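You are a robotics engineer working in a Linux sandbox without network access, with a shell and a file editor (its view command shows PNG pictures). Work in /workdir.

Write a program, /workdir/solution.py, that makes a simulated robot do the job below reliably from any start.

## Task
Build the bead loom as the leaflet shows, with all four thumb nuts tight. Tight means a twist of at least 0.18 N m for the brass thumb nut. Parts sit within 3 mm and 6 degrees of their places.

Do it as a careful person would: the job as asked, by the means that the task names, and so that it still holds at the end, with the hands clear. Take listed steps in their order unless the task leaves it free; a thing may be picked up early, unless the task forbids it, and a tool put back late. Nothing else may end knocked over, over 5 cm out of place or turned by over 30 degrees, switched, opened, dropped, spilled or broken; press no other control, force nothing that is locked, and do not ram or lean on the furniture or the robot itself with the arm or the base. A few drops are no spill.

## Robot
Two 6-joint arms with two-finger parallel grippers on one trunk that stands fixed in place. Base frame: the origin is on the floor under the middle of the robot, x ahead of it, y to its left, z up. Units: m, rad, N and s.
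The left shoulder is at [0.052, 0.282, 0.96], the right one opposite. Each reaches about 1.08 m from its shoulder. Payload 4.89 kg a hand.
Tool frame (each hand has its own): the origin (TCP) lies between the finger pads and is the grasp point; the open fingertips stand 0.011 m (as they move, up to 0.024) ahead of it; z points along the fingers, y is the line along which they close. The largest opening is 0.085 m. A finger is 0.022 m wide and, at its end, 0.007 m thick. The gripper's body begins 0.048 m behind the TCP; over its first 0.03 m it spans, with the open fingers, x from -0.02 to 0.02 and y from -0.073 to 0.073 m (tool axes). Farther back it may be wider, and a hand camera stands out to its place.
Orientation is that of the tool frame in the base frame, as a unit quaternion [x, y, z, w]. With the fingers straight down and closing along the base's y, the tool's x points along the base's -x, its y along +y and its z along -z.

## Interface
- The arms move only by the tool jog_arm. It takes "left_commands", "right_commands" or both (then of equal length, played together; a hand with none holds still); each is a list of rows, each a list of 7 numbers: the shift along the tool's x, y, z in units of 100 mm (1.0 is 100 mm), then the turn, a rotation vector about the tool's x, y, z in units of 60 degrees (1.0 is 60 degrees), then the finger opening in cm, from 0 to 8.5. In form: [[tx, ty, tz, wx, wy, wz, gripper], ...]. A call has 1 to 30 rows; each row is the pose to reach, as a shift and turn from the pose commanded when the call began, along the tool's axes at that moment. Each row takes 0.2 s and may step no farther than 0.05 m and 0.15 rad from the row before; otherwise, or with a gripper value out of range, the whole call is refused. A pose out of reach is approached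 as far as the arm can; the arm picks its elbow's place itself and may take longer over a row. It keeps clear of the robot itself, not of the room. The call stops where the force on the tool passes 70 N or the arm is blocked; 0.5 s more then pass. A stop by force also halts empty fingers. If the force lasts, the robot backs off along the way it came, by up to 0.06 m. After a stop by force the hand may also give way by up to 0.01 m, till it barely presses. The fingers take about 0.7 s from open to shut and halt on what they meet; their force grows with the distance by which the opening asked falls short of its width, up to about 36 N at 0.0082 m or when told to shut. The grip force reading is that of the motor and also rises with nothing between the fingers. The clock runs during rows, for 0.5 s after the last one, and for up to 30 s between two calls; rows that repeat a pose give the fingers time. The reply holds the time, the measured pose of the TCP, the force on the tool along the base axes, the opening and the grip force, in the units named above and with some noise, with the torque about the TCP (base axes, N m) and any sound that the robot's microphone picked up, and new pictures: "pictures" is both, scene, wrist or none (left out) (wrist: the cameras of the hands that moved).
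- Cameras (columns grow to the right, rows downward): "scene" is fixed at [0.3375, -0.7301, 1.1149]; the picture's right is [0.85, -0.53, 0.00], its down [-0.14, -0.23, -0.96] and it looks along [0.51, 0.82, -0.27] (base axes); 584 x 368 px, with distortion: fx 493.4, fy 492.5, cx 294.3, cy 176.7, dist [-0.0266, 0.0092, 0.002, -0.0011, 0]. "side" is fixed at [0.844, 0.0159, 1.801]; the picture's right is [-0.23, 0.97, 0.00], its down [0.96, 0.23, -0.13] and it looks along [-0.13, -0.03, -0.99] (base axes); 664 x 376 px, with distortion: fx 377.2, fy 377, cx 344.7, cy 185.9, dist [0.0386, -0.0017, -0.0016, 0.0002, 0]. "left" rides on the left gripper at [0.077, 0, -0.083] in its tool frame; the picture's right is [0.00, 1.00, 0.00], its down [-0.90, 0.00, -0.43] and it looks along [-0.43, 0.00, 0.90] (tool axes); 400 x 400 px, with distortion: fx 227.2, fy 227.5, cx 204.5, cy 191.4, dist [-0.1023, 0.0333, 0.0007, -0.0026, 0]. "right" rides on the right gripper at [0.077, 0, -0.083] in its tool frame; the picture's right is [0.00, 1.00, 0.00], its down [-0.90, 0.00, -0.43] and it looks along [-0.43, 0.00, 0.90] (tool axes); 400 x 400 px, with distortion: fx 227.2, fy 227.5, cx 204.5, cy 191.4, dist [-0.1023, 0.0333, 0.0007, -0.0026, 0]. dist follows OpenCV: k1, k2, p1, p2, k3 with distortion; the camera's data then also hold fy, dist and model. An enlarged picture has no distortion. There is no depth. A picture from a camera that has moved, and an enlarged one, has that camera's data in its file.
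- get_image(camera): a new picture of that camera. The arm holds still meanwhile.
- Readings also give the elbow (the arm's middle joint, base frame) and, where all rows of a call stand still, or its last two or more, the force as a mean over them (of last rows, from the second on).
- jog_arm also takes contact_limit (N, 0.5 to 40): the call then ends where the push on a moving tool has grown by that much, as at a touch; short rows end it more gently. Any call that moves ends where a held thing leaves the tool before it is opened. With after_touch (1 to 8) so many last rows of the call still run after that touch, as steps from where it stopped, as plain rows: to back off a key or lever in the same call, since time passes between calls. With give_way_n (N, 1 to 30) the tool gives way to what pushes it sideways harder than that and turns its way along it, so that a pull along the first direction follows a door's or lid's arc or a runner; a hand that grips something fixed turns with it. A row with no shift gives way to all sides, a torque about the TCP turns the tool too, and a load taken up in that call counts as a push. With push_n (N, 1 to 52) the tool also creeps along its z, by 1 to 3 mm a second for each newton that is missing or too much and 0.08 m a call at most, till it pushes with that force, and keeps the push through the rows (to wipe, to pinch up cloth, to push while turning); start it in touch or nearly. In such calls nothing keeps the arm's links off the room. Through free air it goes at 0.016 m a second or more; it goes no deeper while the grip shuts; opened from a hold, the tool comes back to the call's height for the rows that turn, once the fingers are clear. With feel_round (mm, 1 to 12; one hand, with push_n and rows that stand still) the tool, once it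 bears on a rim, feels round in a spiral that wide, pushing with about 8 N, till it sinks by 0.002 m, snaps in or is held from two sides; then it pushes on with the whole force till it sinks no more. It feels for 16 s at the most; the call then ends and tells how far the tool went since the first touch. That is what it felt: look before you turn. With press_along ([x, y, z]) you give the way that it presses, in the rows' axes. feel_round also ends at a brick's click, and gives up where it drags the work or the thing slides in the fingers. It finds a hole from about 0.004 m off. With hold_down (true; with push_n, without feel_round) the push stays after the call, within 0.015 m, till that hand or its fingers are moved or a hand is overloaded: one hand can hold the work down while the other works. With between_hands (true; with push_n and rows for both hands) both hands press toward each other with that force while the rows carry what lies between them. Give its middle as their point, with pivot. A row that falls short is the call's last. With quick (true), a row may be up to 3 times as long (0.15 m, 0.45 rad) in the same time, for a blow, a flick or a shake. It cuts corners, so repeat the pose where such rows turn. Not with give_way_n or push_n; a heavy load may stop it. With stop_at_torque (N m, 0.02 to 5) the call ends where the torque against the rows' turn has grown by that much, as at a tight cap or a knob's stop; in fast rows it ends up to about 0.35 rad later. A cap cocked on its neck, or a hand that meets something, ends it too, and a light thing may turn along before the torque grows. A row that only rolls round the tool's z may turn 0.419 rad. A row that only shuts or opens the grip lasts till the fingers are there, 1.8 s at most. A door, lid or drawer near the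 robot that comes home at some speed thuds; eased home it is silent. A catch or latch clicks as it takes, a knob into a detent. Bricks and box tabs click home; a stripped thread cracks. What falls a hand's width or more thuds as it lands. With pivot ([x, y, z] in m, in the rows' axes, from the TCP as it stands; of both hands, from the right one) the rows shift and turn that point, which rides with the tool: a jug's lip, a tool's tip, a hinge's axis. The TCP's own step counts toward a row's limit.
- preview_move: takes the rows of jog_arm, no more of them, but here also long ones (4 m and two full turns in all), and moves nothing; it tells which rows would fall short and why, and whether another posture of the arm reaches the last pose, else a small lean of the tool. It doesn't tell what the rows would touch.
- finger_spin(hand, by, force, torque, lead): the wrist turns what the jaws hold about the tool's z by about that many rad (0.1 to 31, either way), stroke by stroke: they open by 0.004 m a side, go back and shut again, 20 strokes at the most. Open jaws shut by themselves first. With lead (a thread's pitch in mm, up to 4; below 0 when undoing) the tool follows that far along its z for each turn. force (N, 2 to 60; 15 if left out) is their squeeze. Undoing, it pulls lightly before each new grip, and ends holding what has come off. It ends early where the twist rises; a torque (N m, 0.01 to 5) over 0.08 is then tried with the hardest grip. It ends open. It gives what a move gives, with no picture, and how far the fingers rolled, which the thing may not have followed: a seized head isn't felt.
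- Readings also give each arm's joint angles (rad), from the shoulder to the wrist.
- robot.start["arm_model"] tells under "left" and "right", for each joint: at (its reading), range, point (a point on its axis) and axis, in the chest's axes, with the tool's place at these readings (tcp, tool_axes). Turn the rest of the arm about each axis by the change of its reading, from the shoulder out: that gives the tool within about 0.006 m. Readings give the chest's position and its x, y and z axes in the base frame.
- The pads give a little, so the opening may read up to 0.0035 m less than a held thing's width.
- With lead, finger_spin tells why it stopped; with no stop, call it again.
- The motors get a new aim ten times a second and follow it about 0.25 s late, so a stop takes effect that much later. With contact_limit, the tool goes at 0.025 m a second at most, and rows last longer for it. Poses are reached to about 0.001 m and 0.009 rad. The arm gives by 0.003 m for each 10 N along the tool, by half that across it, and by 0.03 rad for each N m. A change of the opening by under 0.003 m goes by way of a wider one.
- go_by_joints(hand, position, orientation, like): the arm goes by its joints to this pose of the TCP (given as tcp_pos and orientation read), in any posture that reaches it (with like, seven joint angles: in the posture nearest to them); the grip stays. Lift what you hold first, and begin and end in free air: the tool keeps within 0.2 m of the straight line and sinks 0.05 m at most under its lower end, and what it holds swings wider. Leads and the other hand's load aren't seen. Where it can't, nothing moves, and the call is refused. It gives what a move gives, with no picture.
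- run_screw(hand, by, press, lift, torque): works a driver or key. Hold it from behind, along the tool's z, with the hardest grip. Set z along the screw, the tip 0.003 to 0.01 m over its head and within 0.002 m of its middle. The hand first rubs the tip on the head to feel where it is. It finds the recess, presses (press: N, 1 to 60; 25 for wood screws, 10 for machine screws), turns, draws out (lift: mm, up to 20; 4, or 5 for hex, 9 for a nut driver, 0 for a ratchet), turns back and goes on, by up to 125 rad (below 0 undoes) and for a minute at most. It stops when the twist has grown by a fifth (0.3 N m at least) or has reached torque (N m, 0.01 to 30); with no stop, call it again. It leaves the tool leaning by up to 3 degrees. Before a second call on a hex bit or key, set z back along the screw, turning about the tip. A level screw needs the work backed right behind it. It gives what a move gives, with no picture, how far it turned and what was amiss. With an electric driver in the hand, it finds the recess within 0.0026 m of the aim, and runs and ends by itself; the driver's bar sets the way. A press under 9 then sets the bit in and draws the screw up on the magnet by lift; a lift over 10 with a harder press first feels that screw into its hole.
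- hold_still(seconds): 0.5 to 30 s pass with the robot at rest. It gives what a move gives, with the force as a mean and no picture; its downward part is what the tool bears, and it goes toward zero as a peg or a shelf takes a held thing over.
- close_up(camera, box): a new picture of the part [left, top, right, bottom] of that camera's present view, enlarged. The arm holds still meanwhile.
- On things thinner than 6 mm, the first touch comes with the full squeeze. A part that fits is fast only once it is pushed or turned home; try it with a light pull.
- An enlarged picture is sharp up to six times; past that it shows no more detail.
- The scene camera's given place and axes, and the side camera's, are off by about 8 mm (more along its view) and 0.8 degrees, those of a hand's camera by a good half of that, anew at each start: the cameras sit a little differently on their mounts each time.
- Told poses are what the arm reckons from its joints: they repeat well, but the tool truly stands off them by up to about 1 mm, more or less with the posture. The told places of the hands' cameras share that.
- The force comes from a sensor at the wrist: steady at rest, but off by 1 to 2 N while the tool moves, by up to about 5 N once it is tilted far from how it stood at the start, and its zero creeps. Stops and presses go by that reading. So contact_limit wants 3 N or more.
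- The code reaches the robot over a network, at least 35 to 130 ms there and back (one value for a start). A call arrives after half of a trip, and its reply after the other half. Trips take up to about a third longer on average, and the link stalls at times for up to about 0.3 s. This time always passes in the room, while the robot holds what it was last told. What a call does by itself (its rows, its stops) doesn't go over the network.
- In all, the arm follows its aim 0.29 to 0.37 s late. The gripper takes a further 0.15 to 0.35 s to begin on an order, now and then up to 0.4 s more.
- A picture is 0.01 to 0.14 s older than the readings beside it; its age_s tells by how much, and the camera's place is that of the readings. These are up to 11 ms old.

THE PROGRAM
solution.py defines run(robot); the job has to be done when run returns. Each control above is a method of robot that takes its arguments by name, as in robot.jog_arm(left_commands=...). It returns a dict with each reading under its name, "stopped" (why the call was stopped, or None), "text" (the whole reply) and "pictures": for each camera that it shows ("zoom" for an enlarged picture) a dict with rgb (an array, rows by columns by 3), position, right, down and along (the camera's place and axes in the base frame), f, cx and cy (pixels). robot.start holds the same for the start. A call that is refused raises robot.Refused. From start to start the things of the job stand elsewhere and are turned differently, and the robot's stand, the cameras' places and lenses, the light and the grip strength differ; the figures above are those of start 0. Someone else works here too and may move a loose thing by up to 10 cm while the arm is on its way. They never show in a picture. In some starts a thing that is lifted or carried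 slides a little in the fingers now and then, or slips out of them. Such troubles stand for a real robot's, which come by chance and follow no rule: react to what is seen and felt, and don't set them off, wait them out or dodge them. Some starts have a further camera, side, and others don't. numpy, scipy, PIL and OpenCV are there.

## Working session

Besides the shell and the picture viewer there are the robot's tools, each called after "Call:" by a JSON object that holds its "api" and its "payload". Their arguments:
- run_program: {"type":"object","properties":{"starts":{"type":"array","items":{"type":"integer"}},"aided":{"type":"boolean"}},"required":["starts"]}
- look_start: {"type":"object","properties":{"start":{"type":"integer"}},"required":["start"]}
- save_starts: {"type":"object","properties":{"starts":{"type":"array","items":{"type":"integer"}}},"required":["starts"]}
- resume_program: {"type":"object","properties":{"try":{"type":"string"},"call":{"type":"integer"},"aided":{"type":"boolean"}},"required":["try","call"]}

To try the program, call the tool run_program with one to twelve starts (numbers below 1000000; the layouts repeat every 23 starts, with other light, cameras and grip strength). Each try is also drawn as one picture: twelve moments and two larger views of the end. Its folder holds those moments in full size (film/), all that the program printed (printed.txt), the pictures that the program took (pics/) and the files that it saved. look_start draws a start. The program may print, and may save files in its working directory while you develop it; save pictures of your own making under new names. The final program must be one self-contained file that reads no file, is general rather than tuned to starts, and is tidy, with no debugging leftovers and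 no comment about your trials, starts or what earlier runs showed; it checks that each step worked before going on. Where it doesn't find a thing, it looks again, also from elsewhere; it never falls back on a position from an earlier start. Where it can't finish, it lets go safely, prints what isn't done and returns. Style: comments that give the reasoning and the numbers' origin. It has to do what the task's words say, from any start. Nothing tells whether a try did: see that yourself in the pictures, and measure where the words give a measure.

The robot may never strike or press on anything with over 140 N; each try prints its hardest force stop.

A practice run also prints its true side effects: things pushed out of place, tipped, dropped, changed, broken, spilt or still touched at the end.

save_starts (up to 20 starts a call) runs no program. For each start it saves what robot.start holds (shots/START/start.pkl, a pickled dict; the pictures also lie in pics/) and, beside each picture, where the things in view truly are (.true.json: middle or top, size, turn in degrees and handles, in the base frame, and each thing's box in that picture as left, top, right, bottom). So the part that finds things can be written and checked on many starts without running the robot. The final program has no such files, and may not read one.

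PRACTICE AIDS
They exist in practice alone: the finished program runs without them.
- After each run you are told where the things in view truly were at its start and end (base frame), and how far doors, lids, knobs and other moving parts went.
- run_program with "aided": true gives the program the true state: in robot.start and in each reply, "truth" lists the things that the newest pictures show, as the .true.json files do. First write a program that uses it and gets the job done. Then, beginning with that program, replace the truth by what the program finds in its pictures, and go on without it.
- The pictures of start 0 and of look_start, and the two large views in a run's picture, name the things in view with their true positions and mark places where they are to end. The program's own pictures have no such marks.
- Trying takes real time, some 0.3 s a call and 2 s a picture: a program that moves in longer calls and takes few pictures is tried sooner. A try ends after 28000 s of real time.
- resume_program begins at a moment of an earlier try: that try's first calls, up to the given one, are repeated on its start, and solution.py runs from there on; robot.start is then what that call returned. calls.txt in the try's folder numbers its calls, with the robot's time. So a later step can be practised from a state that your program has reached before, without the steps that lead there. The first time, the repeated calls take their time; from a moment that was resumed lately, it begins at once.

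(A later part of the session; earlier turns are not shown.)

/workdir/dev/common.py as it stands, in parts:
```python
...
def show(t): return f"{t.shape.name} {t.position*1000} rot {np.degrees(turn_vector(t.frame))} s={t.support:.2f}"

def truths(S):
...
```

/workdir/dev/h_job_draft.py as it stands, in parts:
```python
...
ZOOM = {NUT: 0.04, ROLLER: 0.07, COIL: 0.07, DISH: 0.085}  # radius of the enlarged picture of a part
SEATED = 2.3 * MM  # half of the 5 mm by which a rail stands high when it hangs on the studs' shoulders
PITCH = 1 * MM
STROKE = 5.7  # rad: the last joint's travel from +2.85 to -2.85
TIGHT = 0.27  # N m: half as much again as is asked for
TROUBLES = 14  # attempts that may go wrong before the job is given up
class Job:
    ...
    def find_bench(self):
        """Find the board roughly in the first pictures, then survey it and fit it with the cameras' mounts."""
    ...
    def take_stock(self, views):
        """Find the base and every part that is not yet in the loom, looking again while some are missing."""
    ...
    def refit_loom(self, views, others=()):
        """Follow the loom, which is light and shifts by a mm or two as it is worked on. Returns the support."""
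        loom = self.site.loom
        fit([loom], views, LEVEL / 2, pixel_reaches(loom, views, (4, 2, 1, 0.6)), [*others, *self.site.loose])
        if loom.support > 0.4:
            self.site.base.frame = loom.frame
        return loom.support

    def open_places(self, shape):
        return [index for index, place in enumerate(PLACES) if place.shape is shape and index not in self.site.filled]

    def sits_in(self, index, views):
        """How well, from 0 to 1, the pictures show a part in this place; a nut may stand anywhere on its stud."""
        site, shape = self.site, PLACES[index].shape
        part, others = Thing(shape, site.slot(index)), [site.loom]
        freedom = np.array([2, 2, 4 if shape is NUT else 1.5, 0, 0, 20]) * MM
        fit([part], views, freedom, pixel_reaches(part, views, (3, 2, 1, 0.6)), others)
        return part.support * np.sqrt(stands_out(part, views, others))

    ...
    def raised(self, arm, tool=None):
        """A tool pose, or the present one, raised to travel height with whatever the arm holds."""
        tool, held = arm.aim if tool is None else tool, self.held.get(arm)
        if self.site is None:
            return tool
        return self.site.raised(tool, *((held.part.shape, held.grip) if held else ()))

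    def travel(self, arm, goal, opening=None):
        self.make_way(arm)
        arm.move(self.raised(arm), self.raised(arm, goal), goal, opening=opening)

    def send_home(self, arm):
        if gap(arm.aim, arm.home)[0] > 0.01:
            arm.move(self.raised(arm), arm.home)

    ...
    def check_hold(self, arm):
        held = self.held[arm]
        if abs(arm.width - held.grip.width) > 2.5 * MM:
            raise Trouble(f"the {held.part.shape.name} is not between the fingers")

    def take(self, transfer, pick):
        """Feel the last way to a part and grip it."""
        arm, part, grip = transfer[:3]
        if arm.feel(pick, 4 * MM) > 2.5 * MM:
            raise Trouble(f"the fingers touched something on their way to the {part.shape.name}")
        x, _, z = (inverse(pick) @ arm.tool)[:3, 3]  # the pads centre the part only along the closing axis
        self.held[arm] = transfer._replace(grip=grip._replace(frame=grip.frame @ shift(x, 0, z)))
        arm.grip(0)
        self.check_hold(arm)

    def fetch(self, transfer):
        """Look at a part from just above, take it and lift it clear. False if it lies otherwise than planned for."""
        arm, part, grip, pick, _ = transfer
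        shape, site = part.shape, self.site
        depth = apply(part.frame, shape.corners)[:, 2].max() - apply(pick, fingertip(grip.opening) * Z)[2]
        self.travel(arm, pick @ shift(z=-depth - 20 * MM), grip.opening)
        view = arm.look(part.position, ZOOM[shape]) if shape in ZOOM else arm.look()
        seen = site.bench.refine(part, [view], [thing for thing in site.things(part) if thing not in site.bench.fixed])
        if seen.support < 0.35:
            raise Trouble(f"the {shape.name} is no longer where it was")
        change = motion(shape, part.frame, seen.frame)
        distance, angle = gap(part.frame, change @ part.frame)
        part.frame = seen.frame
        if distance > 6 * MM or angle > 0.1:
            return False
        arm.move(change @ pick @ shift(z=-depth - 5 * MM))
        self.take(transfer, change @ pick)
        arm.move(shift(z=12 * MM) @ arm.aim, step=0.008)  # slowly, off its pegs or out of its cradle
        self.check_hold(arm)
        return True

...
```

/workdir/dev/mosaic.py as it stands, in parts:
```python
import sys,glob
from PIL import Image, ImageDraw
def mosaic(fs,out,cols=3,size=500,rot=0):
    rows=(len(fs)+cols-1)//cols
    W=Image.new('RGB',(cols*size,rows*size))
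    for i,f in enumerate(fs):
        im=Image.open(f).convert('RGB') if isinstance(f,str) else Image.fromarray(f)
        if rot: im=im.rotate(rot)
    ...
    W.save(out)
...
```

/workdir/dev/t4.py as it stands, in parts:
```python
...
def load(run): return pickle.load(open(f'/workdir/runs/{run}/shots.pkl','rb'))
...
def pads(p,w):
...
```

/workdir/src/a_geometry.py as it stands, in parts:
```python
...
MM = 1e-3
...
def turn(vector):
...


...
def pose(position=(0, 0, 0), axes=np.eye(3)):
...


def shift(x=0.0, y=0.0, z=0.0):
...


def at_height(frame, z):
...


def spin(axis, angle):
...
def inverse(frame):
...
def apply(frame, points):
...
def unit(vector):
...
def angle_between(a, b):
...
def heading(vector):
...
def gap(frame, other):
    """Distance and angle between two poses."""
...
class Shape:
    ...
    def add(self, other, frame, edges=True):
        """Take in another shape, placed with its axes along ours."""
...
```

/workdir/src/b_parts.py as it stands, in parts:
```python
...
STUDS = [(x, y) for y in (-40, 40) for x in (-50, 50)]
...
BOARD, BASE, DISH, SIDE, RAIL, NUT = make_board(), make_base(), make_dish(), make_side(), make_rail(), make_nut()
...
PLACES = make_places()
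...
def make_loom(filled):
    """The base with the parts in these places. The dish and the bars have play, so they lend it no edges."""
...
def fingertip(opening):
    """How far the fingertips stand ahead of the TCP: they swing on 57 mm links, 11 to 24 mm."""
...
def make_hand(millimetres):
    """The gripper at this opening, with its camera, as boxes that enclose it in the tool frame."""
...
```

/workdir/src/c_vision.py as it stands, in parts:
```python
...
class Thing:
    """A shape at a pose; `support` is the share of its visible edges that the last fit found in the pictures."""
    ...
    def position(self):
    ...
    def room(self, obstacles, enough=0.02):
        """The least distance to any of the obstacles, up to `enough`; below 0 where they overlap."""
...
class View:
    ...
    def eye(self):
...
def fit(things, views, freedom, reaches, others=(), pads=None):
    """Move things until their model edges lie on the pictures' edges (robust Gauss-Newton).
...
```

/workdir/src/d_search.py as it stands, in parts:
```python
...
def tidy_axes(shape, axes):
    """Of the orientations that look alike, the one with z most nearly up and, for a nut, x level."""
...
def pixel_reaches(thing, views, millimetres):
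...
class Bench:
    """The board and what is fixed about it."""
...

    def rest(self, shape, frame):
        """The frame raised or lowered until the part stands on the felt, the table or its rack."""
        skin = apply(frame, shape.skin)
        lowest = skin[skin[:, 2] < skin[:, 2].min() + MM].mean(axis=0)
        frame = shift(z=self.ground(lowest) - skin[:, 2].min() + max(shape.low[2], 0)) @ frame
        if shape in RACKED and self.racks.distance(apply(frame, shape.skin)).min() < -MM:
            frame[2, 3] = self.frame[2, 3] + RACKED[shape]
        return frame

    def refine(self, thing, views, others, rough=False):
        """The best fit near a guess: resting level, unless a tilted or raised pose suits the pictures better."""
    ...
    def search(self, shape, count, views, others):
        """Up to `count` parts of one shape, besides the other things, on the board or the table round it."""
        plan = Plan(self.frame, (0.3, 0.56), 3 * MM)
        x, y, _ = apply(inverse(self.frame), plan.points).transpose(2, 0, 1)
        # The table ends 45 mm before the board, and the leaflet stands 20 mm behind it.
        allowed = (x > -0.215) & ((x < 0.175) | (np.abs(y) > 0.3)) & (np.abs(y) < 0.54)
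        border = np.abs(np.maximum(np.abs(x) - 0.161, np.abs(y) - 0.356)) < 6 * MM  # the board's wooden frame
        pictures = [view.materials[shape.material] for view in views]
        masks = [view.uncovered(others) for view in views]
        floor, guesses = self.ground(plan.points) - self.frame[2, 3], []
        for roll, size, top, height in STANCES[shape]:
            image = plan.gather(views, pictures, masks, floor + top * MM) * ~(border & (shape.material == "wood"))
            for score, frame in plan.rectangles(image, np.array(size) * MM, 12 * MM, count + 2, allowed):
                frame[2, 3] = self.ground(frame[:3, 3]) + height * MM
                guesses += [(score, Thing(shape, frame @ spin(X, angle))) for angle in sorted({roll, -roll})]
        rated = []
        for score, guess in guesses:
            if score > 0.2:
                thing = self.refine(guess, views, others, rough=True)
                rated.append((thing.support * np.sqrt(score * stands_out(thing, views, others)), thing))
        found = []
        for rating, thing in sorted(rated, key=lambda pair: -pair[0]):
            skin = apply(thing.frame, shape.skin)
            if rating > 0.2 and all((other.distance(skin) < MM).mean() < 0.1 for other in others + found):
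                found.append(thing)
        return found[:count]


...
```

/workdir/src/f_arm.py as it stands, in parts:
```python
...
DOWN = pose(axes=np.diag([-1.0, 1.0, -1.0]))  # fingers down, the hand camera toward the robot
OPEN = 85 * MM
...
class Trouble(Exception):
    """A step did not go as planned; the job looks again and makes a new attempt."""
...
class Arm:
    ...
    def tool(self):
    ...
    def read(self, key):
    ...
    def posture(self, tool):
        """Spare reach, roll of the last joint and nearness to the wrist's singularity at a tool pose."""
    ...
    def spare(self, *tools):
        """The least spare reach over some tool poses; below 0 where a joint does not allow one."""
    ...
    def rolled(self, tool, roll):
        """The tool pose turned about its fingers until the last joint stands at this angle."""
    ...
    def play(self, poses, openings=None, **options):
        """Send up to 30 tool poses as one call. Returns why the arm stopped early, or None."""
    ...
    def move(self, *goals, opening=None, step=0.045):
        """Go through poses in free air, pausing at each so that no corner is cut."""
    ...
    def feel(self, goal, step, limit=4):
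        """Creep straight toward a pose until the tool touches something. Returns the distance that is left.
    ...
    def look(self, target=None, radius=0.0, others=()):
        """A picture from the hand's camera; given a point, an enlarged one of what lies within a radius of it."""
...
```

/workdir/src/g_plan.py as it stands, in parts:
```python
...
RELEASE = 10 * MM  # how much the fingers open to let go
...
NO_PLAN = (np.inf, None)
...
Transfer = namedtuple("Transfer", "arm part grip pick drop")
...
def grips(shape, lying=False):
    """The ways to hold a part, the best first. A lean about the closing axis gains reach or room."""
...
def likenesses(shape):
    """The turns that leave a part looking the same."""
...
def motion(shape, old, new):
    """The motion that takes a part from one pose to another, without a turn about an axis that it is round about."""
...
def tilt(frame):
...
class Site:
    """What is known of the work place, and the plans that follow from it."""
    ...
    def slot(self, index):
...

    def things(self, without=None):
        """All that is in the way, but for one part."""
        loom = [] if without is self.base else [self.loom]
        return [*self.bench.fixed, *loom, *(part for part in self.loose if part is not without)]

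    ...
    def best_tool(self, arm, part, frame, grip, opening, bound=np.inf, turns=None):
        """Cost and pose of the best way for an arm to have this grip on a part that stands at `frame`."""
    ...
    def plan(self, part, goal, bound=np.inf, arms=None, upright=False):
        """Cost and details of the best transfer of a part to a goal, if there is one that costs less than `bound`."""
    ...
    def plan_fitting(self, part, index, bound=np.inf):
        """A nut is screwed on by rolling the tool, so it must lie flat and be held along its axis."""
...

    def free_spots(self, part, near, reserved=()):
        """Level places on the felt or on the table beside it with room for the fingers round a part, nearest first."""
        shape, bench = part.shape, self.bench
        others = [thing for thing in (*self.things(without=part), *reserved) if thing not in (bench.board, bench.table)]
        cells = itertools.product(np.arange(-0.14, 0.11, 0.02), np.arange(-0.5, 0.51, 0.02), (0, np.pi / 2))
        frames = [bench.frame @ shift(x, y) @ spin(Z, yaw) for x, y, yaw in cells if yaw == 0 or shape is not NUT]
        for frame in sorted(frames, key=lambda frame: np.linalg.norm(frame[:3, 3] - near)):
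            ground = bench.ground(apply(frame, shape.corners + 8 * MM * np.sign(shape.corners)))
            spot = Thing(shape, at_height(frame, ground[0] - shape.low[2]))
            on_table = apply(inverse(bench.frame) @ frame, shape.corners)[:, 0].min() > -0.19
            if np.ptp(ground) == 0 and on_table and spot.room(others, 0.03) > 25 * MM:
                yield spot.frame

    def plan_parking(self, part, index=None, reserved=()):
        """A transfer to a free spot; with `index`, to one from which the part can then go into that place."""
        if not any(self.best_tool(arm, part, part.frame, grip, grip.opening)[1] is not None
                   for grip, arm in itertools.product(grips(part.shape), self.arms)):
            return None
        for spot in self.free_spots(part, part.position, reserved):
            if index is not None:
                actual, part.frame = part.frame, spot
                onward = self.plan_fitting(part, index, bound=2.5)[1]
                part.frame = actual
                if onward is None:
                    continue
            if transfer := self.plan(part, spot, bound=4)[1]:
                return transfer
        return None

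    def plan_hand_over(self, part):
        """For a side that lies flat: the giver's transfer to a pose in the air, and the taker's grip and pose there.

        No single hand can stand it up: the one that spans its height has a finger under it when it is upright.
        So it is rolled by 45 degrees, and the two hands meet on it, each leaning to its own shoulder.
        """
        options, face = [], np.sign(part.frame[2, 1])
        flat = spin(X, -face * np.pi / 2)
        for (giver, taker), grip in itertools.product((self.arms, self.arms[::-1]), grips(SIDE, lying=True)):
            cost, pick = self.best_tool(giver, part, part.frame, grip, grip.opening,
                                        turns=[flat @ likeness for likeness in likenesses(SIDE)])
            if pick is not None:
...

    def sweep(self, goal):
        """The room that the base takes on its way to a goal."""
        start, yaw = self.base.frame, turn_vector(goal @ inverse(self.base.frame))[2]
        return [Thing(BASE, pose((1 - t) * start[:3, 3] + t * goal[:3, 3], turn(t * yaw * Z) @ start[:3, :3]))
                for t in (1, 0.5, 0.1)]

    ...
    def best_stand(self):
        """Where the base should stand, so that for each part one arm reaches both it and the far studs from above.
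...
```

View /workdir/dev/v.png

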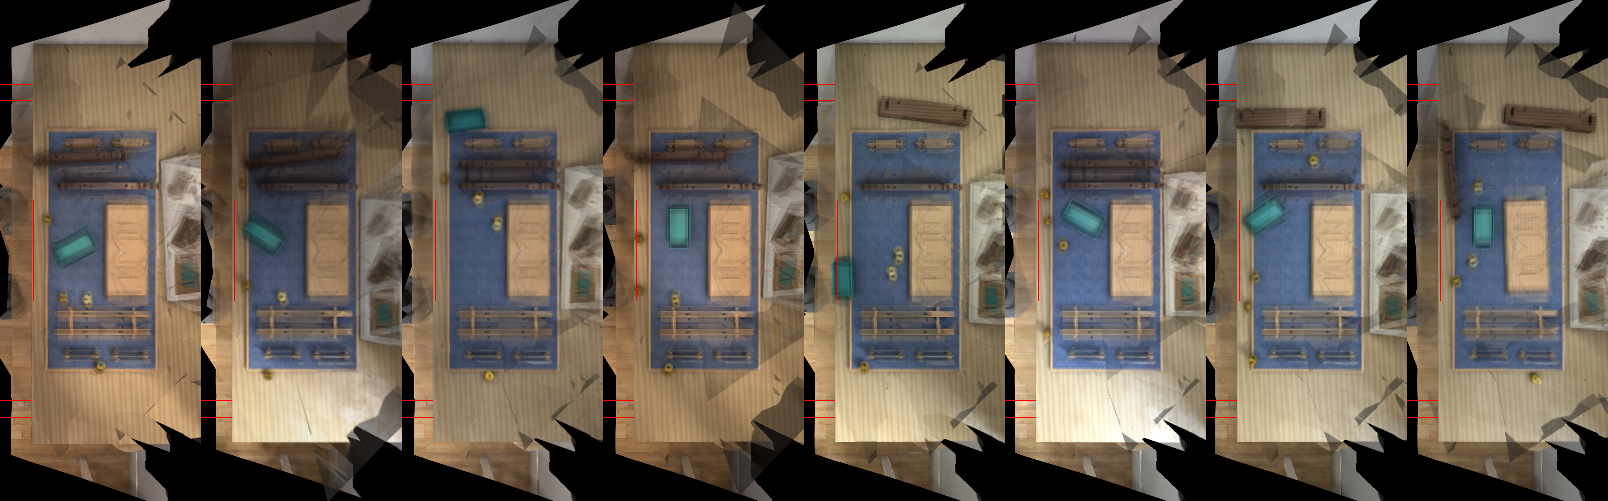

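```bash
cd /workdir; python3 - <<'E'
p='src/g_plan.py'; s=open(p).read()
a=s.index("    def free_spots("); b=s.index("    def sweep(")
s=s[:a]+'''    def free_spots(self, part, near, reserved=()):
        """Level places on the felt or on the table beside it with room for the fingers round a part, nearest first."""
        shape, bench = part.shape, self.bench
        others = [thing for thing in (*self.things(without=part), *reserved) if thing not in (bench.board, bench.table)]
        cells = itertools.product(np.arange(-0.14, 0.11, 0.02), np.arange(-0.5, 0.51, 0.02), (0, np.pi / 2))
        frames = [bench.frame @ shift(x, y) @ spin(Z, yaw) for x, y, yaw in cells if yaw == 0 or shape is not NUT]
        for frame in sorted(frames, key=lambda frame: np.linalg.norm(frame[:3, 3] - near)):
            outline = apply(frame, shape.corners + 8 * MM * np.sign(shape.corners))
            ground = bench.ground(outline)
            spot = Thing(shape, at_height(frame, ground[0] - shape.low[2]))
            if np.ptp(ground) == 0 and bench.on_table(outline).all() and spot.room(others, 0.03) > 25 * MM:
                yield spot.frame

    def can_take(self, part):
        return any(self.best_tool(arm, part, part.frame, grip, grip.opening)[1] is not None
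                   for grip, arm in itertools.product(grips(part.shape), self.arms))

    def plan_parking(self, part, index=None, reserved=()):
        """A transfer to a free spot; with `index`, to one from which the part can then go into that place."""
        for spot in self.free_spots(part, part.position, reserved) if self.can_take(part) else ():
            if index is not None:
                actual, part.frame = part.frame, spot
                onward = self.plan_fitting(part, index, bound=3)[1]
                part.frame = actual
                if onward is None:
                    continue
            if transfer := self.plan(part, spot, bound=4)[1]:
                return transfer
        return None

    def plan_drop(self, held, goals):
        """The tool pose that sets down a held part at the first of the goals that its arm and grip allow."""
        for goal in goals:
            drop = self.best_tool(held.arm, held.part, goal, held.grip, held.grip.width + RELEASE)[1]
            if drop is not None:
                return drop
        return None

    def plan_hand_over(self, part):
        """For a side that lies flat: the giver's transfer to a pose in the air, and the taker's from there.

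        No single hand can stand it up: the one that spans its height has a finger under it when it is upright.
        So it is rolled by 45 degrees, and the two hands meet on it, each leaning toward its own shoulder.
        """
        best, face = NO_PLAN, np.sign(part.frame[2, 1])
        points = [apply(self.bench.frame, (-0.1, y, 0.14)) for y in np.arange(-0.3, 0.31, 0.1)]
        for (giver, taker), grip, likeness in itertools.product((self.arms, self.arms[::-1]), grips(SIDE, lying=True),
                                                                likenesses(SIDE)):
            cost, pick = self.best_tool(giver, part, part.frame, grip, grip.opening,
                                        turns=[spin(X, -face * np.pi / 2) @ likeness])
            for point, flip in itertools.product(points if pick is not None else (), likenesses(SIDE)):
                first = grip._replace(frame=inverse(part.frame) @ pick)
                # The taker grips 20 mm to the other side of the middle, which leaves 25 mm between the hands.
                second = grips(SIDE)[0]
                second = second._replace(frame=shift(-20 * MM * np.sign(first.frame[0, 3])) @ flip @ second.frame)
                toward = unit(np.cross(Z, point)) * np.sign(taker.shoulder[1])
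                top, upper = unit(Z + toward), face * unit(Z - toward)
                meeting = pose(point, np.column_stack([np.cross(upper, top), upper, top]))
                give, take = meeting @ first.frame, meeting @ second.frame
                blind = take[:3, 0] @ (give - take)[:3, 3] > 0  # the giver's hand is before the taker's camera
                total = (grip.cost + cost + abs(point[1]) + 0.3 * blind
                         + 0.2 * (abs(giver.posture(give)[1]) + abs(taker.posture(take)[1])))
                if total < best[0] and min(giver.spare(give), taker.spare(take)) > 0.01:
                    best = (total, (Transfer(giver, part, first, pick, give), Transfer(taker, part, second, take, None)))
        return best[1]

'''+s[b:]
open(p,'w').write(s)
p='src/d_search.py'; s=open(p).read()
s=s.replace('''    def rest(self, shape, frame):''','''    def on_table(self, points):
        """The table ends 45 mm before the board and 215 mm beside it; the leaflet stands 20 mm behind it."""
        x, y, _ = np.moveaxis(apply(inverse(self.frame), points), -1, 0)
        return (x > -0.21) & ((x < 0.175) | (np.abs(y) > 0.3)) & (np.abs(y) < 0.54)

    def rest(self, shape, frame):''')
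s=s.replace('''        # The table ends 45 mm before the board, and the leaflet stands 20 mm behind it.
        allowed = (x > -0.215) & ((x < 0.175) | (np.abs(y) > 0.3)) & (np.abs(y) < 0.54)
''','''        allowed = self.on_table(plan.points)
''')
open(p,'w').write(s)

s=open('dev/h_job_draft.py').read()
a=s.index("    def fetch(self")
s=s[:a]+'''    def sight(self, arm, part):
        """Look at a part from where the hand stands above it. Returns the pose that it is seen at."""
        site, shape = self.site, part.shape
        view = arm.look(part.position, ZOOM[shape]) if shape in ZOOM else arm.look()
        seen = site.bench.refine(part, [view], [thing for thing in site.things(part) if thing not in site.bench.fixed])
        if seen.support < 0.35:
            raise Trouble(f"the {shape.name} is not where it was expected")
        return seen.frame

    def fetch(self, transfer):
        """Look at a part from just above, take it and lift it clear. False if it lies otherwise than planned for."""
        arm, part, grip, pick, _ = transfer
        top = apply(part.frame, part.shape.corners)[:, 2].max()
        depth = (top - apply(pick, fingertip(grip.opening) * Z)[2]) / -pick[2, 2]
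        self.travel(arm, pick @ shift(z=-depth - 20 * MM), grip.opening)
        expected, part.frame = part.frame, self.sight(arm, part)
        change = motion(part.shape, expected, part.frame)
        distance, angle = gap(expected, change @ expected)
        if distance > 6 * MM or angle > 0.1:
            return False
        arm.move(change @ pick @ shift(z=-depth - 5 * MM))
        self.take(transfer, change @ pick)
        arm.move(shift(z=12 * MM) @ arm.aim, step=0.008)  # slowly, off its pegs or out of its cradle
        self.check_hold(arm)
        return True

    def see_held(self, arm, view, others=()):
        """Where a held part is: as it was gripped, unless the picture shows that it slid or swung between the pads."""
        held, trials = self.held[arm], []
        for freedom, reaches in (((2, 0.7, 0.3, 0, 2, 8), (3, 1.5, 1, 0.6)), ((8, 0.7, 8, 0, 150, 8), (9, 6, 3, 1.5, 0.6))):
            part = Thing(held.part.shape, arm.tool @ inverse(held.grip.frame))
            fit([part], [view], np.kron(np.eye(2), arm.tool[:3, :3]) * freedom * MM,
                pixel_reaches(part, [view], reaches), others)
            trials.append(part)
        part = trials[bool(trials[1].support > trials[0].support + 0.12)]
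        if part.support < 0.3:
            raise Trouble(f"the {part.shape.name} has shifted in the fingers")
        return part

    def let_go(self, arm):
        held = self.held.pop(arm)
        arm.grip(held.grip.width + RELEASE)
        arm.move(self.raised(arm))

    def set_down(self, arm, drop):
        """Put what an arm holds on a level spot."""
        _, part, grip, _, _ = self.held[arm]
        if part.shape is BASE:  # it hangs by one stud, so it is kept low all the way
            arm.move(at_height(drop, arm.aim[2, 3]), step=0.02)
        else:
            self.travel(arm, shift(z=15 * MM) @ drop)
        arm.feel(shift(z=-4 * MM) @ drop, 2 * MM)
        self.check_hold(arm)
        self.let_go(arm)
        frame = drop @ inverse(grip.frame)
        part.frame = pose(frame[:3, 3], tidy_axes(part.shape, frame[:3, :3]))
        part.frame = self.sight(arm, part)

    def relocate(self, transfer):
        if self.fetch(transfer):
            self.set_down(transfer.arm, transfer.drop)

    def stand_up(self, giving, taking, index):
        """Pass a side that lies flat from one hand to the other, then fit it or set it down upright."""
        if not self.fetch(giving):
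            return
        giver, taker, site = giving.arm, taking.arm, self.site
        self.travel(giver, giving.drop)
        taker.move(taking.pick @ shift(z=-0.12), taking.pick @ shift(z=-0.045), opening=taking.grip.opening)
        side = self.see_held(giver, taker.look(others=[giver.hand]))
        pick = side.frame @ taking.grip.frame
        taker.move(pick @ shift(z=-0.03))
        self.take(taking, pick)
        del self.held[giver]
        giver.grip(giving.grip.opening)
        giver.move(giver.aim @ shift(z=-0.06))
        self.send_home(giver)
        self.check_hold(taker)
        drop = site.plan_drop(taking, [site.slot(index)])
        if drop is None:
            self.put_aside(taker)
        else:
            self.insert(taking._replace(drop=drop), index)

    def put_aside(self, arm):
        """Set down a held part on a free spot nearby, or else where it was taken from."""
        held = self.held[arm]
        arm.move(*([] if held.part.shape is BASE else [self.raised(arm)]), step=0.015)
        drop = self.site.plan_drop(held, self.site.free_spots(held.part, arm.aim[:3, 3]))
        self.set_down(arm, held.pick if drop is None else drop)

    # ------------------------------------------------------------ fitting
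    def align(self, arm, on_base):
        """The tool pose that brings the held part to this pose on the base.

        The part and the loom are measured in one picture, so that the camera's and the arm's errors cancel.
        """
        site = self.site
        self.check_hold(arm)
        view = arm.look()
        close = arm.look(arm.tool[:3, 3] + 0.02 * arm.tool[:3, 2], ZOOM[NUT]) if self.held[arm].part.shape is NUT else view
        part = self.see_held(arm, close)
        if self.refit_loom([view], [part]) < 0.4:
            raise Trouble("the loom is not where it was expected")
        return motion(part.shape, part.frame, site.base.frame @ on_base) @ arm.tool

    def wiggle(self, arm, radius):
        """Circle with a light push, rocking a little, so that holes find their studs and pins their notches."""
        swings = [(min(1, k / 6, (18 - k) / 2), 0.9 * k) for k in range(1, 19)]
        poses = [shift(size * radius * np.cos(phase), size * radius * np.sin(phase)) @ arm.aim
                 @ spin(arm.aim[2, :3], 8 * size * radius * np.sin(phase / 2.5)) for size, phase in swings]
        arm.play(poses, push_n=4, press_along=[float(-value) for value in arm.aim[2, :3]])

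    def seat(self, arm, drop, entry):
        """Lower the held part into its place, slowly wherever it may meet something. True once it is seated."""
        def height():
            return arm.tool[2, 3] - drop[2, 3]

        arm.move(shift(z=entry + 4 * MM) @ drop)
        # The studs' tips and their shoulders, 11 mm below, come first, then a free stretch, then the seat.
        stages = [(entry - 14 * MM, 2 * MM), (5 * MM, 5 * MM), (-3 * MM, 1.5 * MM)]
        for radius in (0, 1 * MM, 1.7 * MM):
            if radius:
                self.wiggle(arm, radius)
            for level, step in stages:
                if -3 * MM <= level < height() - MM and height() > SEATED:
                    if arm.feel(shift(z=level) @ drop, step) > 0.8 * MM:
                        break
            self.check_hold(arm)
            if height() < SEATED:
                return True
        return False

    def insert(self, transfer, index):
        """Bring the held part over its place, line it up, seat it, let go and see that it is there."""
        arm, part, grip, _, drop = transfer
        site, place = self.site, PLACES[index]
        on_base = inverse(site.base.frame) @ drop @ inverse(grip.frame)
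        for _ in range(3):
            self.travel(arm, self.raised(arm, drop))
            drop = self.align(arm, on_base)
            if self.seat(arm, drop, place.entry):
                break
            arm.move(self.raised(arm), step=0.015)
        else:
            raise Trouble(f"the {part.shape.name} does not go into its place")
        self.let_go(arm)
        site.loose.remove(part)
        views = [arm.look()]
        self.refit_loom(views, [Thing(part.shape, site.slot(index))])
        if self.sits_in(index, views) < 0.25:
            raise Trouble(f"the {part.shape.name} is not seen in its place")
        site.filled += (index,)

    # ------------------------------------------------------------ nuts
    def start_nut(self, transfer, index):
        """Set the held nut on its stud's tip and screw it on."""
        arm, part, _, _, drop = transfer
        site, entry = self.site, PLACES[index].entry
        # Seen from 28 mm over the stud, the nut does not hide the stud's tip from the camera.
        self.travel(arm, shift(z=entry + 28 * MM) @ arm.rolled(drop, STROKE / 2))
        drop = self.align(arm, PLACES[index].frame)
        if angle_between(drop[:3, 2], -Z) > 0.06:
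            raise Trouble("the nut has tilted in the fingers")
        arm.move(shift(z=entry + 4 * MM) @ drop)
        arm.feel(shift(z=entry - 5 * MM) @ drop, 1 * MM)
        self.check_hold(arm)
        height = arm.tool[2, 3] - drop[2, 3]
        if height > entry + 2.5 * MM:
            raise Trouble("the nut does not sit on its stud")
        del self.held[arm]
        site.loose.remove(part)
        self.screw(arm, index, height)

    def resume_nut(self, index):
        """Take hold of a nut that is on its stud but not yet tight, and screw it on."""
        site, grip = self.site, grips(NUT)[0]
        arm = max(self.arms, key=lambda arm: arm.posture(self.nut_tool(arm, index, 0))[0])
        self.travel(arm, self.nut_tool(arm, index, 0.035), grip.opening)
        self.refit_loom([arm.look()])
        height = self.nut_height(arm, index)
        if arm.feel(self.nut_tool(arm, index, height), 3 * MM) > 2.5 * MM:
            raise Trouble("the fingers touched something on their way to the nut")
        self.screw(arm, index, height)

    def nut_tool(self, arm, index, height):
        """The tool pose on a nut this high above its seat, with the whole stroke of the last joint before it."""
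        return arm.rolled(pose(self.site.slot(index)[:3, 3] + height * Z) @ grips(NUT)[0].frame, STROKE / 2)

    def nut_height(self, arm, index):
        """How high above its seat an enlarged picture shows the nut."""
        site = self.site
        nut = Thing(NUT, shift(z=2 * MM) @ site.slot(index))
        views = [arm.look(nut.position, ZOOM[NUT])]
        rest = Thing(make_loom(tuple(other for other in site.filled if other != index)), site.base.frame)
        fit([nut], views, np.array([0.5, 0.5, 4, 0, 0, 0]) * MM, pixel_reaches(nut, views, (4, 2, 1, 0.6)), [rest])
        if nut.support < 0.3:
            site.filled = tuple(other for other in site.filled if other != index)
            raise Trouble("the nut is not seen on its stud")
        return nut.position[2] - site.slot(index)[2, 3]

    def turn_nut(self, arm, axis, angle, rows, sink, opening, **options):
        """Set the fingers, then turn clockwise about a stud while sinking. Returns why it stopped early, or None."""
        poses = [shift(z=-sink * t) @ axis @ spin(Z, -angle * t) @ inverse(axis) @ arm.aim
                 for t in np.arange(rows + 1) / rows]
        return arm.play(poses, [opening] * len(poses), **options)

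    def screw(self, arm, index, height):
        """Run a nut down stroke by stroke, from this height above its seat, and tighten it."""
        site, width = self.site, grips(NUT)[0].width
        if index not in site.filled:
            site.filled += (index,)
        axis = pose(site.slot(index)[:3, 3])
        lead = PITCH * STROKE / (2 * np.pi)
        for stroke in range(12):  # 7 mm of thread take 8 strokes
            # The first stroke presses the nut onto the thread. A grip of half the full force
            # slips before the stop's delay can overtighten the nut.
            sink = min(lead + (MM if stroke == 0 else 0), max(height, 0))
            stopped = self.turn_nut(arm, axis, STROKE, 14, sink, width - 4.5 * MM, stop_at_torque=0.12)
            if abs(arm.width - width) > 2.5 * MM:
                site.filled = site.filled[:-1]
                raise Trouble("the nut came off its stud")
            height = max(height - sink, 0)
            self.turn_nut(arm, pose(arm.aim[:3, 3]), arm.posture(arm.aim)[1] - STROKE / 2, 14, 0, width + 9 * MM)
            arm.move(self.nut_tool(arm, index, height))
            if stopped and self.tighten(arm, axis):
                break
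        else:
            raise Trouble("the nut does not get tight")
        arm.grip(width + RELEASE)
        arm.move(self.nut_tool(arm, index, 0.035) if False else self.raised(arm))
        if self.nut_height(arm, index) > 3 * MM:
            raise Trouble("the nut is not down on the rail")
        self.tight.add(index)

    def tighten(self, arm, axis):
        """Turn slowly with the full grip until the twist is reached, then once more to see that it holds."""
        arm.grip(0)
        if not self.turn_nut(arm, axis, 1.1, 29, 0, 0, stop_at_torque=TIGHT):
            return False
        return True

    # ------------------------------------------------------------ the steps
    def step(self):
        """Do the next thing that the leaflet calls for, or what has to be done to make it possible."""
        site = self.site
        for index in site.filled:
            if PLACES[index].shape is NUT and index not in self.tight:
                return self.resume_nut(index)
        if not site.filled and (stand := site.best_stand()) is not None:
            return self.move_base(stand)
        shape = PLACES[len(site.filled)].shape
        # The place that is hardest to reach goes first, while there is a choice of parts.
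        index = min(self.open_places(shape),
                    key=lambda index: max(arm.posture(pose(site.slot(index)[:3, 3]) @ DOWN)[0] for arm in self.arms))
        parts = [part for part in site.loose if part.shape is shape]
        best = NO_PLAN
        for part in parts:
            best = min(best, site.plan_fitting(part, index, best[0]), key=lambda plan: plan[0])
        if transfer := best[1]:
            if self.fetch(transfer):
                (self.start_nut if shape is NUT else self.insert)(transfer, index)
            return None
        for part in parts:
            if shape is SIDE and tilt(part.frame) > 1 and (transfers := site.plan_hand_over(part)):
                return self.stand_up(*transfers, index)
            if transfer := site.plan_parking(part, index):
                return self.relocate(transfer)
        for part, other in itertools.product(parts, site.loose):  # clear away what crowds it
            if other is not part and other.room([part], 0.03) < 25 * MM and (transfer := site.plan_parking(other)):
                return self.relocate(transfer)
        raise Trouble(f"no {shape.name} was found that can be taken")

    def move_base(self, stand):
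        """Clear the way for the base, one part at a time, then bring it within reach."""
        site = self.site
        blockers = site.blockers(stand)
        for part in blockers:
            if transfer := site.plan_parking(part, reserved=site.sweep(stand)):
                return self.relocate(transfer)
        if not blockers and (transfer := site.plan(site.base, stand)[1]):
            return self.relocate(transfer)
        raise Trouble("the base cannot be brought within reach")

    def free_hands(self):
        """Get both hands clear of the work, setting down safely what they hold."""
        for arm, held in list(self.held.items()):
            if abs(arm.width - held.grip.width) > 2.5 * MM:
                del self.held[arm]
        for arm in sorted(self.arms, key=lambda arm: arm in self.held):
            if arm in self.held:
                self.put_aside(arm)
            elif gap(arm.aim, arm.home)[0] > 0.01:
                if arm.opening < arm.width - 2 * MM:
                    arm.grip(min(arm.width + RELEASE, OPEN))
                arm.move(arm.aim @ shift(z=-0.03), step=0.015)
            self.send_home(arm)

    def build(self):
        if self.site is None:
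            self.take_stock(self.find_bench())
        else:
            self.take_stock([])
        for _ in range(60):  # 13 parts, of which each may need moving aside and a second look
            if len(self.tight) == len(STUDS):
                return
            self.step()
        raise Trouble("the work does not get on")

    def left_to_do(self):
        filled = self.site.filled if self.site else ()
        return [f"{place.shape.name} not {'tight' if index in filled else 'fitted'}" for index, place in enumerate(PLACES)
                if index not in (self.tight if place.shape is NUT else filled)]


def run(robot):
    job = Job(robot)
    for _ in range(TROUBLES):
        try:
            if job.surveys:
                job.free_hands()
            job.build()
            break
        except Trouble as trouble:
            print(f"Trouble: {trouble}.")
    for _ in range(3):
        try:
            job.free_hands()
            break
        except Trouble as trouble:
            print(f"Trouble: {trouble}.")
    undone = job.left_to_do()
    print("Not done: " + ", ".join(undone) + "." if undone else "The loom is built and all four nuts are tight.")
'''
open('src/h_job.py','w').write(s)
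E
```

```text
(no output)
```

```bash
cd /workdir; python3 - <<'E'
p='src/h_job.py'; s=open(p).read()
def rep(old,new,cnt=1):
    global s
    assert s.count(old)>=1,old
    s=s.replace(old,new)
def between(a,b,new):
    global s
    i=s.index(a); j=s.index(b,i); s=s[:i]+new+s[j:]
rep('''        x, _, z = (inverse(pick) @ arm.tool)[:3, 3]  # the pads centre the part only along the closing axis
        self.held[arm] = transfer._replace(grip=grip._replace(frame=grip.frame @ shift(x, 0, z)))
        arm.grip(0)
        self.check_hold(arm)
''','''        if abs(arm.grip(0) - grip.width) > 2.5 * MM:
            arm.grip(grip.opening)
            raise Trouble(f"the fingers did not close squarely on the {part.shape.name}")
        x, _, z = (inverse(pick) @ arm.tool)[:3, 3]  # the pads centre the part only along the closing axis
        self.held[arm] = transfer._replace(grip=grip._replace(frame=grip.frame @ shift(x, 0, z)))
''')
between("    def let_go(","    def relocate(",'''    def let_go(self, arm):
        """Open a little, draw the fingers back along themselves and rise to travel height."""
        self.held.pop(arm, None)
        if arm.opening < arm.width - 2 * MM:
            arm.grip(min(arm.width + RELEASE, OPEN))
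        clear = arm.aim @ shift(z=-0.025)
        arm.move(clear, self.raised(arm, clear))

    def set_down(self, arm, drop):
        """Put what an arm holds on a level spot."""
        _, part, grip, _, _ = self.held[arm]
        if part.shape is BASE:  # it hangs by one stud, so it is kept low all the way
            arm.move(at_height(drop, arm.aim[2, 3]), step=0.02)
        else:
            self.travel(arm, self.raised(arm, drop))
        if arm.feel(shift(z=6 * MM) @ drop, 5 * MM) < MM:
            arm.feel(shift(z=-4 * MM) @ drop, 2 * MM)
        self.let_go(arm)
        frame = drop @ inverse(grip.frame)
        part.frame = pose(frame[:3, 3], tidy_axes(part.shape, frame[:3, :3]))
        part.frame = self.sight(arm, part)

''')
between("    def seat(","    def insert(",'''    def seat(self, arm, drop, entry):
        """Lower the held part into its place, slowly wherever it may meet something. True once it is seated."""
        def height():
            return arm.tool[2, 3] - drop[2, 3]

        # On a long way in, the studs' tips and their shoulders 11 mm below come first, then a free stretch.
        stages = [(entry - 14 * MM, 2 * MM), (5 * MM, 5 * MM)] * (entry > 20 * MM) + [(-4 * MM, 1.5 * MM)]
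        arm.move(shift(z=entry + 4 * MM) @ drop)
        for radius in (0, 1 * MM, 1.7 * MM):
            if radius:
                self.wiggle(arm, radius)
            for level, step in stages:
                if height() > max(level + MM, SEATED) and arm.feel(shift(z=level) @ drop, step) > 0.8 * MM:
                    break
            self.check_hold(arm)
            if height() < SEATED:
                return True
        return False

''')
between("    def turn_nut(","    # ------------------------------------------------------------ the steps",'''    def stroke(self, arm, index, angle, rows, sink, opening, twist):
        """Grip the nut and turn it clockwise about its stud, sinking with it. True if the twist was reached."""
        axis = pose(self.site.slot(index)[:3, 3])
        poses = [shift(z=-sink * t) @ axis @ spin(Z, -angle * t) @ inverse(axis) @ arm.aim
                 for t in np.arange(rows + 1) / rows]
        stopped = arm.play(poses, [opening] * len(poses), stop_at_torque=twist)
        if abs(arm.width - grips(NUT)[0].width) > 2.5 * MM:
            self.site.unfill(index)
            raise Trouble("the nut came off its stud")
        if stopped and "torque" not in stopped:
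            raise Trouble(f"the {arm.name} arm was stopped ({stopped})")
        return bool(stopped)

    def screw(self, arm, index, height):
        """Run a nut down stroke by stroke, from this height above its seat, and tighten it."""
        width, lead, down = grips(NUT)[0].width, PITCH * STROKE / (2 * np.pi), False
        for count in range(15):  # 7 mm of thread take 8 strokes
            if down:  # slowly and with the full grip, as the twist now grows by 0.5 N m a radian
                if self.stroke(arm, index, 1.1, 29, 0, 0, TIGHT):
                    break
                down = False
            else:
                # The first stroke also presses the nut onto the thread. With half the full grip,
                # the pads slip before the delay of the stop can overtighten it.
                sink = np.clip(height, 0, lead + MM * (count == 0))
                down = self.stroke(arm, index, STROKE, 14, sink, width - 4.5 * MM, 0.12)
                height -= sink
            start = self.nut_tool(arm, index, height)
            back = STROKE / 2 - arm.posture(arm.aim)[1]
            poses = [arm.aim, *(start @ spin(Z, angle) for angle in np.linspace(back, 0, int(back / 0.41) + 2)[1:])]
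            arm.play(poses, [width + 9 * MM] * len(poses))
        else:
            raise Trouble("the nut does not get tight")
        self.let_go(arm)
        self.refit_loom([arm.look()])
        if self.nut_height(arm, index) > 3 * MM:
            raise Trouble("the nut is not down on the rail")
        self.tight.add(index)

''')
rep('''        del self.held[arm]
        site.loose.remove(part)
        self.screw(arm, index, height)''','''        del self.held[arm]
        site.loose.remove(part)
        site.filled += (index,)
        self.screw(arm, index, height)''')
rep("            site.filled = tuple(other for other in site.filled if other != index)\n","            site.unfill(index)\n")
rep('''        site, grip = self.site, grips(NUT)[0]
        arm = max(''','''        grip = grips(NUT)[0]
        arm = max(''')
between("    def free_hands(","    def build(",'''    def free_hands(self):
        """Get both hands clear of the work, the empty one first, setting down safely what they hold."""
        self.held = {arm: held for arm, held in self.held.items() if arm.width > 3 * MM}
        for arm in sorted(self.arms, key=lambda arm: arm in self.held):
            if arm in self.held:
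                self.put_aside(arm)
            elif gap(arm.aim, arm.home)[0] > 0.01:
                self.let_go(arm)
            self.send_home(arm)

''')
rep('''            if job.surveys:
                job.free_hands()
''','''            job.free_hands()
''')
open(p,'w').write(s)
p='src/g_plan.py'; s=open(p).read()
rep('''    def things(self, without=None):''','''    def unfill(self, index):
        self.filled = tuple(other for other in self.filled if other != index)

    def things(self, without=None):''')
open(p,'w').write(s)
E
sed -i "s/\[a-e\]_\*/[a-h]_*/" dev/common.py
cat > dev/dry.py <<'E'
# planning-only run over the saved layouts
from common import *
def layout(n):
    st=pickle.load(open(f'/workdir/shots/{n}/start.pkl','rb'))
    T=[t for f in glob.glob(f'/workdir/shots/{n}/**/*.true.json',recursive=True) for t in (lambda j:j if isinstance(j,list) else j.get('things',j))(json.load(open(f)))]
    b,P=truths([dict(truth=T)])
    for p in P:
        if p.shape in(NUT,DISH) and p.tilt>5:
            l=apply(inverse(b.frame),p.position); out=-X if abs(l[0])-0.165>abs(l[1])-0.36 else np.sign(l[1])*Y
            p.frame=pose(p.position,tidy_axes(p.shape,turn(np.radians(p.tilt)*np.cross(Z,b.frame[:3,:3]@out))@p.frame[:3,:3]))
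    return st,b,P
class Rob:
    class Refused(Exception): pass
def brief(site,t):
    l=lambda f:apply(inverse(site.bench.frame),f[:3,3])[:2]*1000
    g=t.grip; f=g.frame
    return '%s %s'%(t.arm.name[0].upper(),t.part.shape.name[:4])+'(%d,%d)'%tuple(l(t.part.frame))+(' g%.2f'%g.cost if g.cost else '')+''.join(' lean%.2f'%angle_between(x[:3,2],-Z) if angle_between(x[:3,2],-Z)>0.02 else '' for x in(t.pick,t.drop))
class Dry(Job):
    def fetch(self,t): self.log.append(brief(self.site,t)+' sp%d/%d'%(t.arm.spare(t.pick)*1000,t.arm.spare(self.site.raised(t.drop,t.part.shape,t.grip))*1000)); return True
    def set_down(self,arm,drop): pass
    def relocate(self,t):
        self.fetch(t); f=t.drop@inverse(t.grip.frame); t.part.frame=pose(f[:3,3],tidy_axes(t.part.shape,f[:3,:3]))
        self.log[-1]+=' PARK(%d,%d)'%tuple(apply(inverse(self.site.bench.frame),f[:3,3])[:2]*1000)
    def insert(self,t,i): self.site.loose.remove(t.part); self.site.filled+=(i,)
    def start_nut(self,t,i): self.insert(t,i); self.tight.add(i)
    def stand_up(self,g,t,i):
        self.fetch(g); d=self.site.plan_drop(t,[self.site.slot(i)]); self.log[-1]+=' HANDOVER u%d '%(g.grip.frame[0,3]*1000)+('ok' if d is not None else 'aside')
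        if d is not None: self.insert(t,i)
        else:
            d=self.site.plan_drop(t,self.site.free_spots(t.part,t.pick[:3,3])); t.part.frame=d@inverse(t.grip.frame)
if __name__=='__main__':
  for n in map(int,sys.argv[1:]) if len(sys.argv)>1 else range(20):
    st,b,P=layout(n); r=Rob(); r.start=st; j=Dry(r); j.log=[]
    j.site=Site(Bench(b.frame),j.arms); j.site.base=[p for p in P if p.shape is BASE][0]; j.site.loose=[p for p in P if p.shape is not BASE]
    t0=time.time(); worst=0
    try:
        for _ in range(40):
            if len(j.tight)==4: break
            t1=time.time(); j.step(); worst=max(worst,time.time()-t1)
    except Trouble as e: j.log.append('TROUBLE '+str(e))
    print(n,b.position[:2],len(j.log),'%.0fs worst %.0f'%(time.time()-t0,worst),' | '.join(j.log),flush=True)
E
cd dev; python3 dry.py 0 2 5
```

```text
0 [0.81 0.02] 17 2s worst 0 R nut(-41,-73) sp125/191 PARK(-120,-99) | L nut(-62,-135) sp56/195 PARK(-99,100) | L base(64,0) sp27/65 PARK(-5,-7) | R dish(-112,-2) g0.40 sp150/48 | L side(0,245) sp158/24 | L side(0,190) sp146/93 | L roll(74,309) g0.08 sp103/12 | L roll(-60,309) sp231/110 | R coil(74,-306) sp88/85 | R coil(-60,-306) g0.08 sp230/11 | R rail(0,-240) sp147/13 | R rail(0,-190) sp133/82 | R nut(-120,-99) sp208/36 | L nut(-99,100) sp212/50 | R nut(-175,-123) g0.15 lean0.53 lean0.15 sp192/255 PARK(-140,-119) | R nut(-140,-119) sp235/106 | TROUBLE no nut was found that can be taken
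2 [0.63 0.52] 13 1s worst 0 L dish(-74,74) sp105/280 | L side(0,190) sp130/262 | L side(-70,267) sp43/239 | L roll(74,308) sp183/238 | L roll(-59,308) sp46/214 | L coil(74,-306) sp87/250 | L coil(-59,-306) sp168/235 | L rail(0,-239) sp187/254 | L rail(0,-190) g0.12 sp233/251 | L nut(-106,-352) sp153/229 | L nut(-190,33) sp39/219 | L nut(-195,-120) sp163/283 | L nut(-85,-147) sp251/267
5 [ 0.86 -0.02] 17 2s worst 0 L nut(-42,-71) g0.15 lean0.15 lean0.15 sp47/94 PARK(0,240) | L nut(-23,-14) g0.15 lean0.15 lean0.15 sp62/191 PARK(-99,240) | R base(65,0) sp27/115 PARK(-55,6) | L dish(-181,-84) g0.40 lean0.23 sp156/47 | L side(0,190) g0.12 sp95/13 | L side(53,411) g0.45 lean0.79 sp117/124 HANDOVER u44 ok | L roll(75,308) sp39/97 | L roll(-59,308) g0.15 lean0.15 lean0.15 sp213/18 | R coil(75,-306) sp44/25 | R coil(-59,-306) sp180/100 | R rail(0,-240) sp110/30 | R rail(0,-190) g0.25 sp74/87 | L nut(0,240) sp99/35 | R nut(-121,-346) sp246/51 | L nut(-99,240) sp197/105 | L nut(-174,160) g0.15 lean0.53 lean0.15 sp215/237 PARK(-140,180) | L nut(-140,180) sp215/53
```

```bash
cd /workdir/dev; cat > t20.py <<'E'
from dry import *
st,b,P=layout(0); r=Rob(); r.start=st; j=Dry(r); j.log=[]
j.site=s=Site(Bench(b.frame),j.arms); s.base=[p for p in P if p.shape is BASE][0]; s.loose=[p for p in P if p.shape is not BASE]
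try:
    for _ in range(40): j.step()
except Trouble: pass
print([show(p) for p in s.loose],s.filled)
p=s.loose[0]; g=grips(NUT)[0]
for l in likenesses(NUT)[:6]:
    t=p.frame@l@g.frame
    print([round(1000*Thing(make_hand(42),t).room([o]),1) for o in s.things()],np.degrees(heading(t[:,0])))
E
python3 t20.py
```

```text
['nut [630. -33. 747.] rot [ 0.  0. 70.] s=0.00'] (0, 2, 1, 4, 3, 6, 5, 8, 7, 12, 11, 10)
[np.float64(-3.4), 20.0, np.float64(6.6), 20.0, 20.0, np.float64(8.2)] -110.0
[np.float64(-3.4), 20.0, np.float64(6.6), 20.0, 20.0, np.float64(3.6)] -80.00000000000001
[np.float64(-3.4), 20.0, np.float64(6.6), 20.0, 20.0, np.float64(3.6)] -50.00000000000002
[np.float64(-3.4), 20.0, np.float64(6.6), 20.0, np.float64(19.7), np.float64(8.2)] -20.000000000000018
[np.float64(-0.7), 20.0, np.float64(6.6), 20.0, np.float64(19.4), np.float64(3.6)] 9.999999999999979
[np.float64(-3.4), 20.0, np.float64(6.6), 20.0, 20.0, np.float64(3.6)] 40.00000000000001
```

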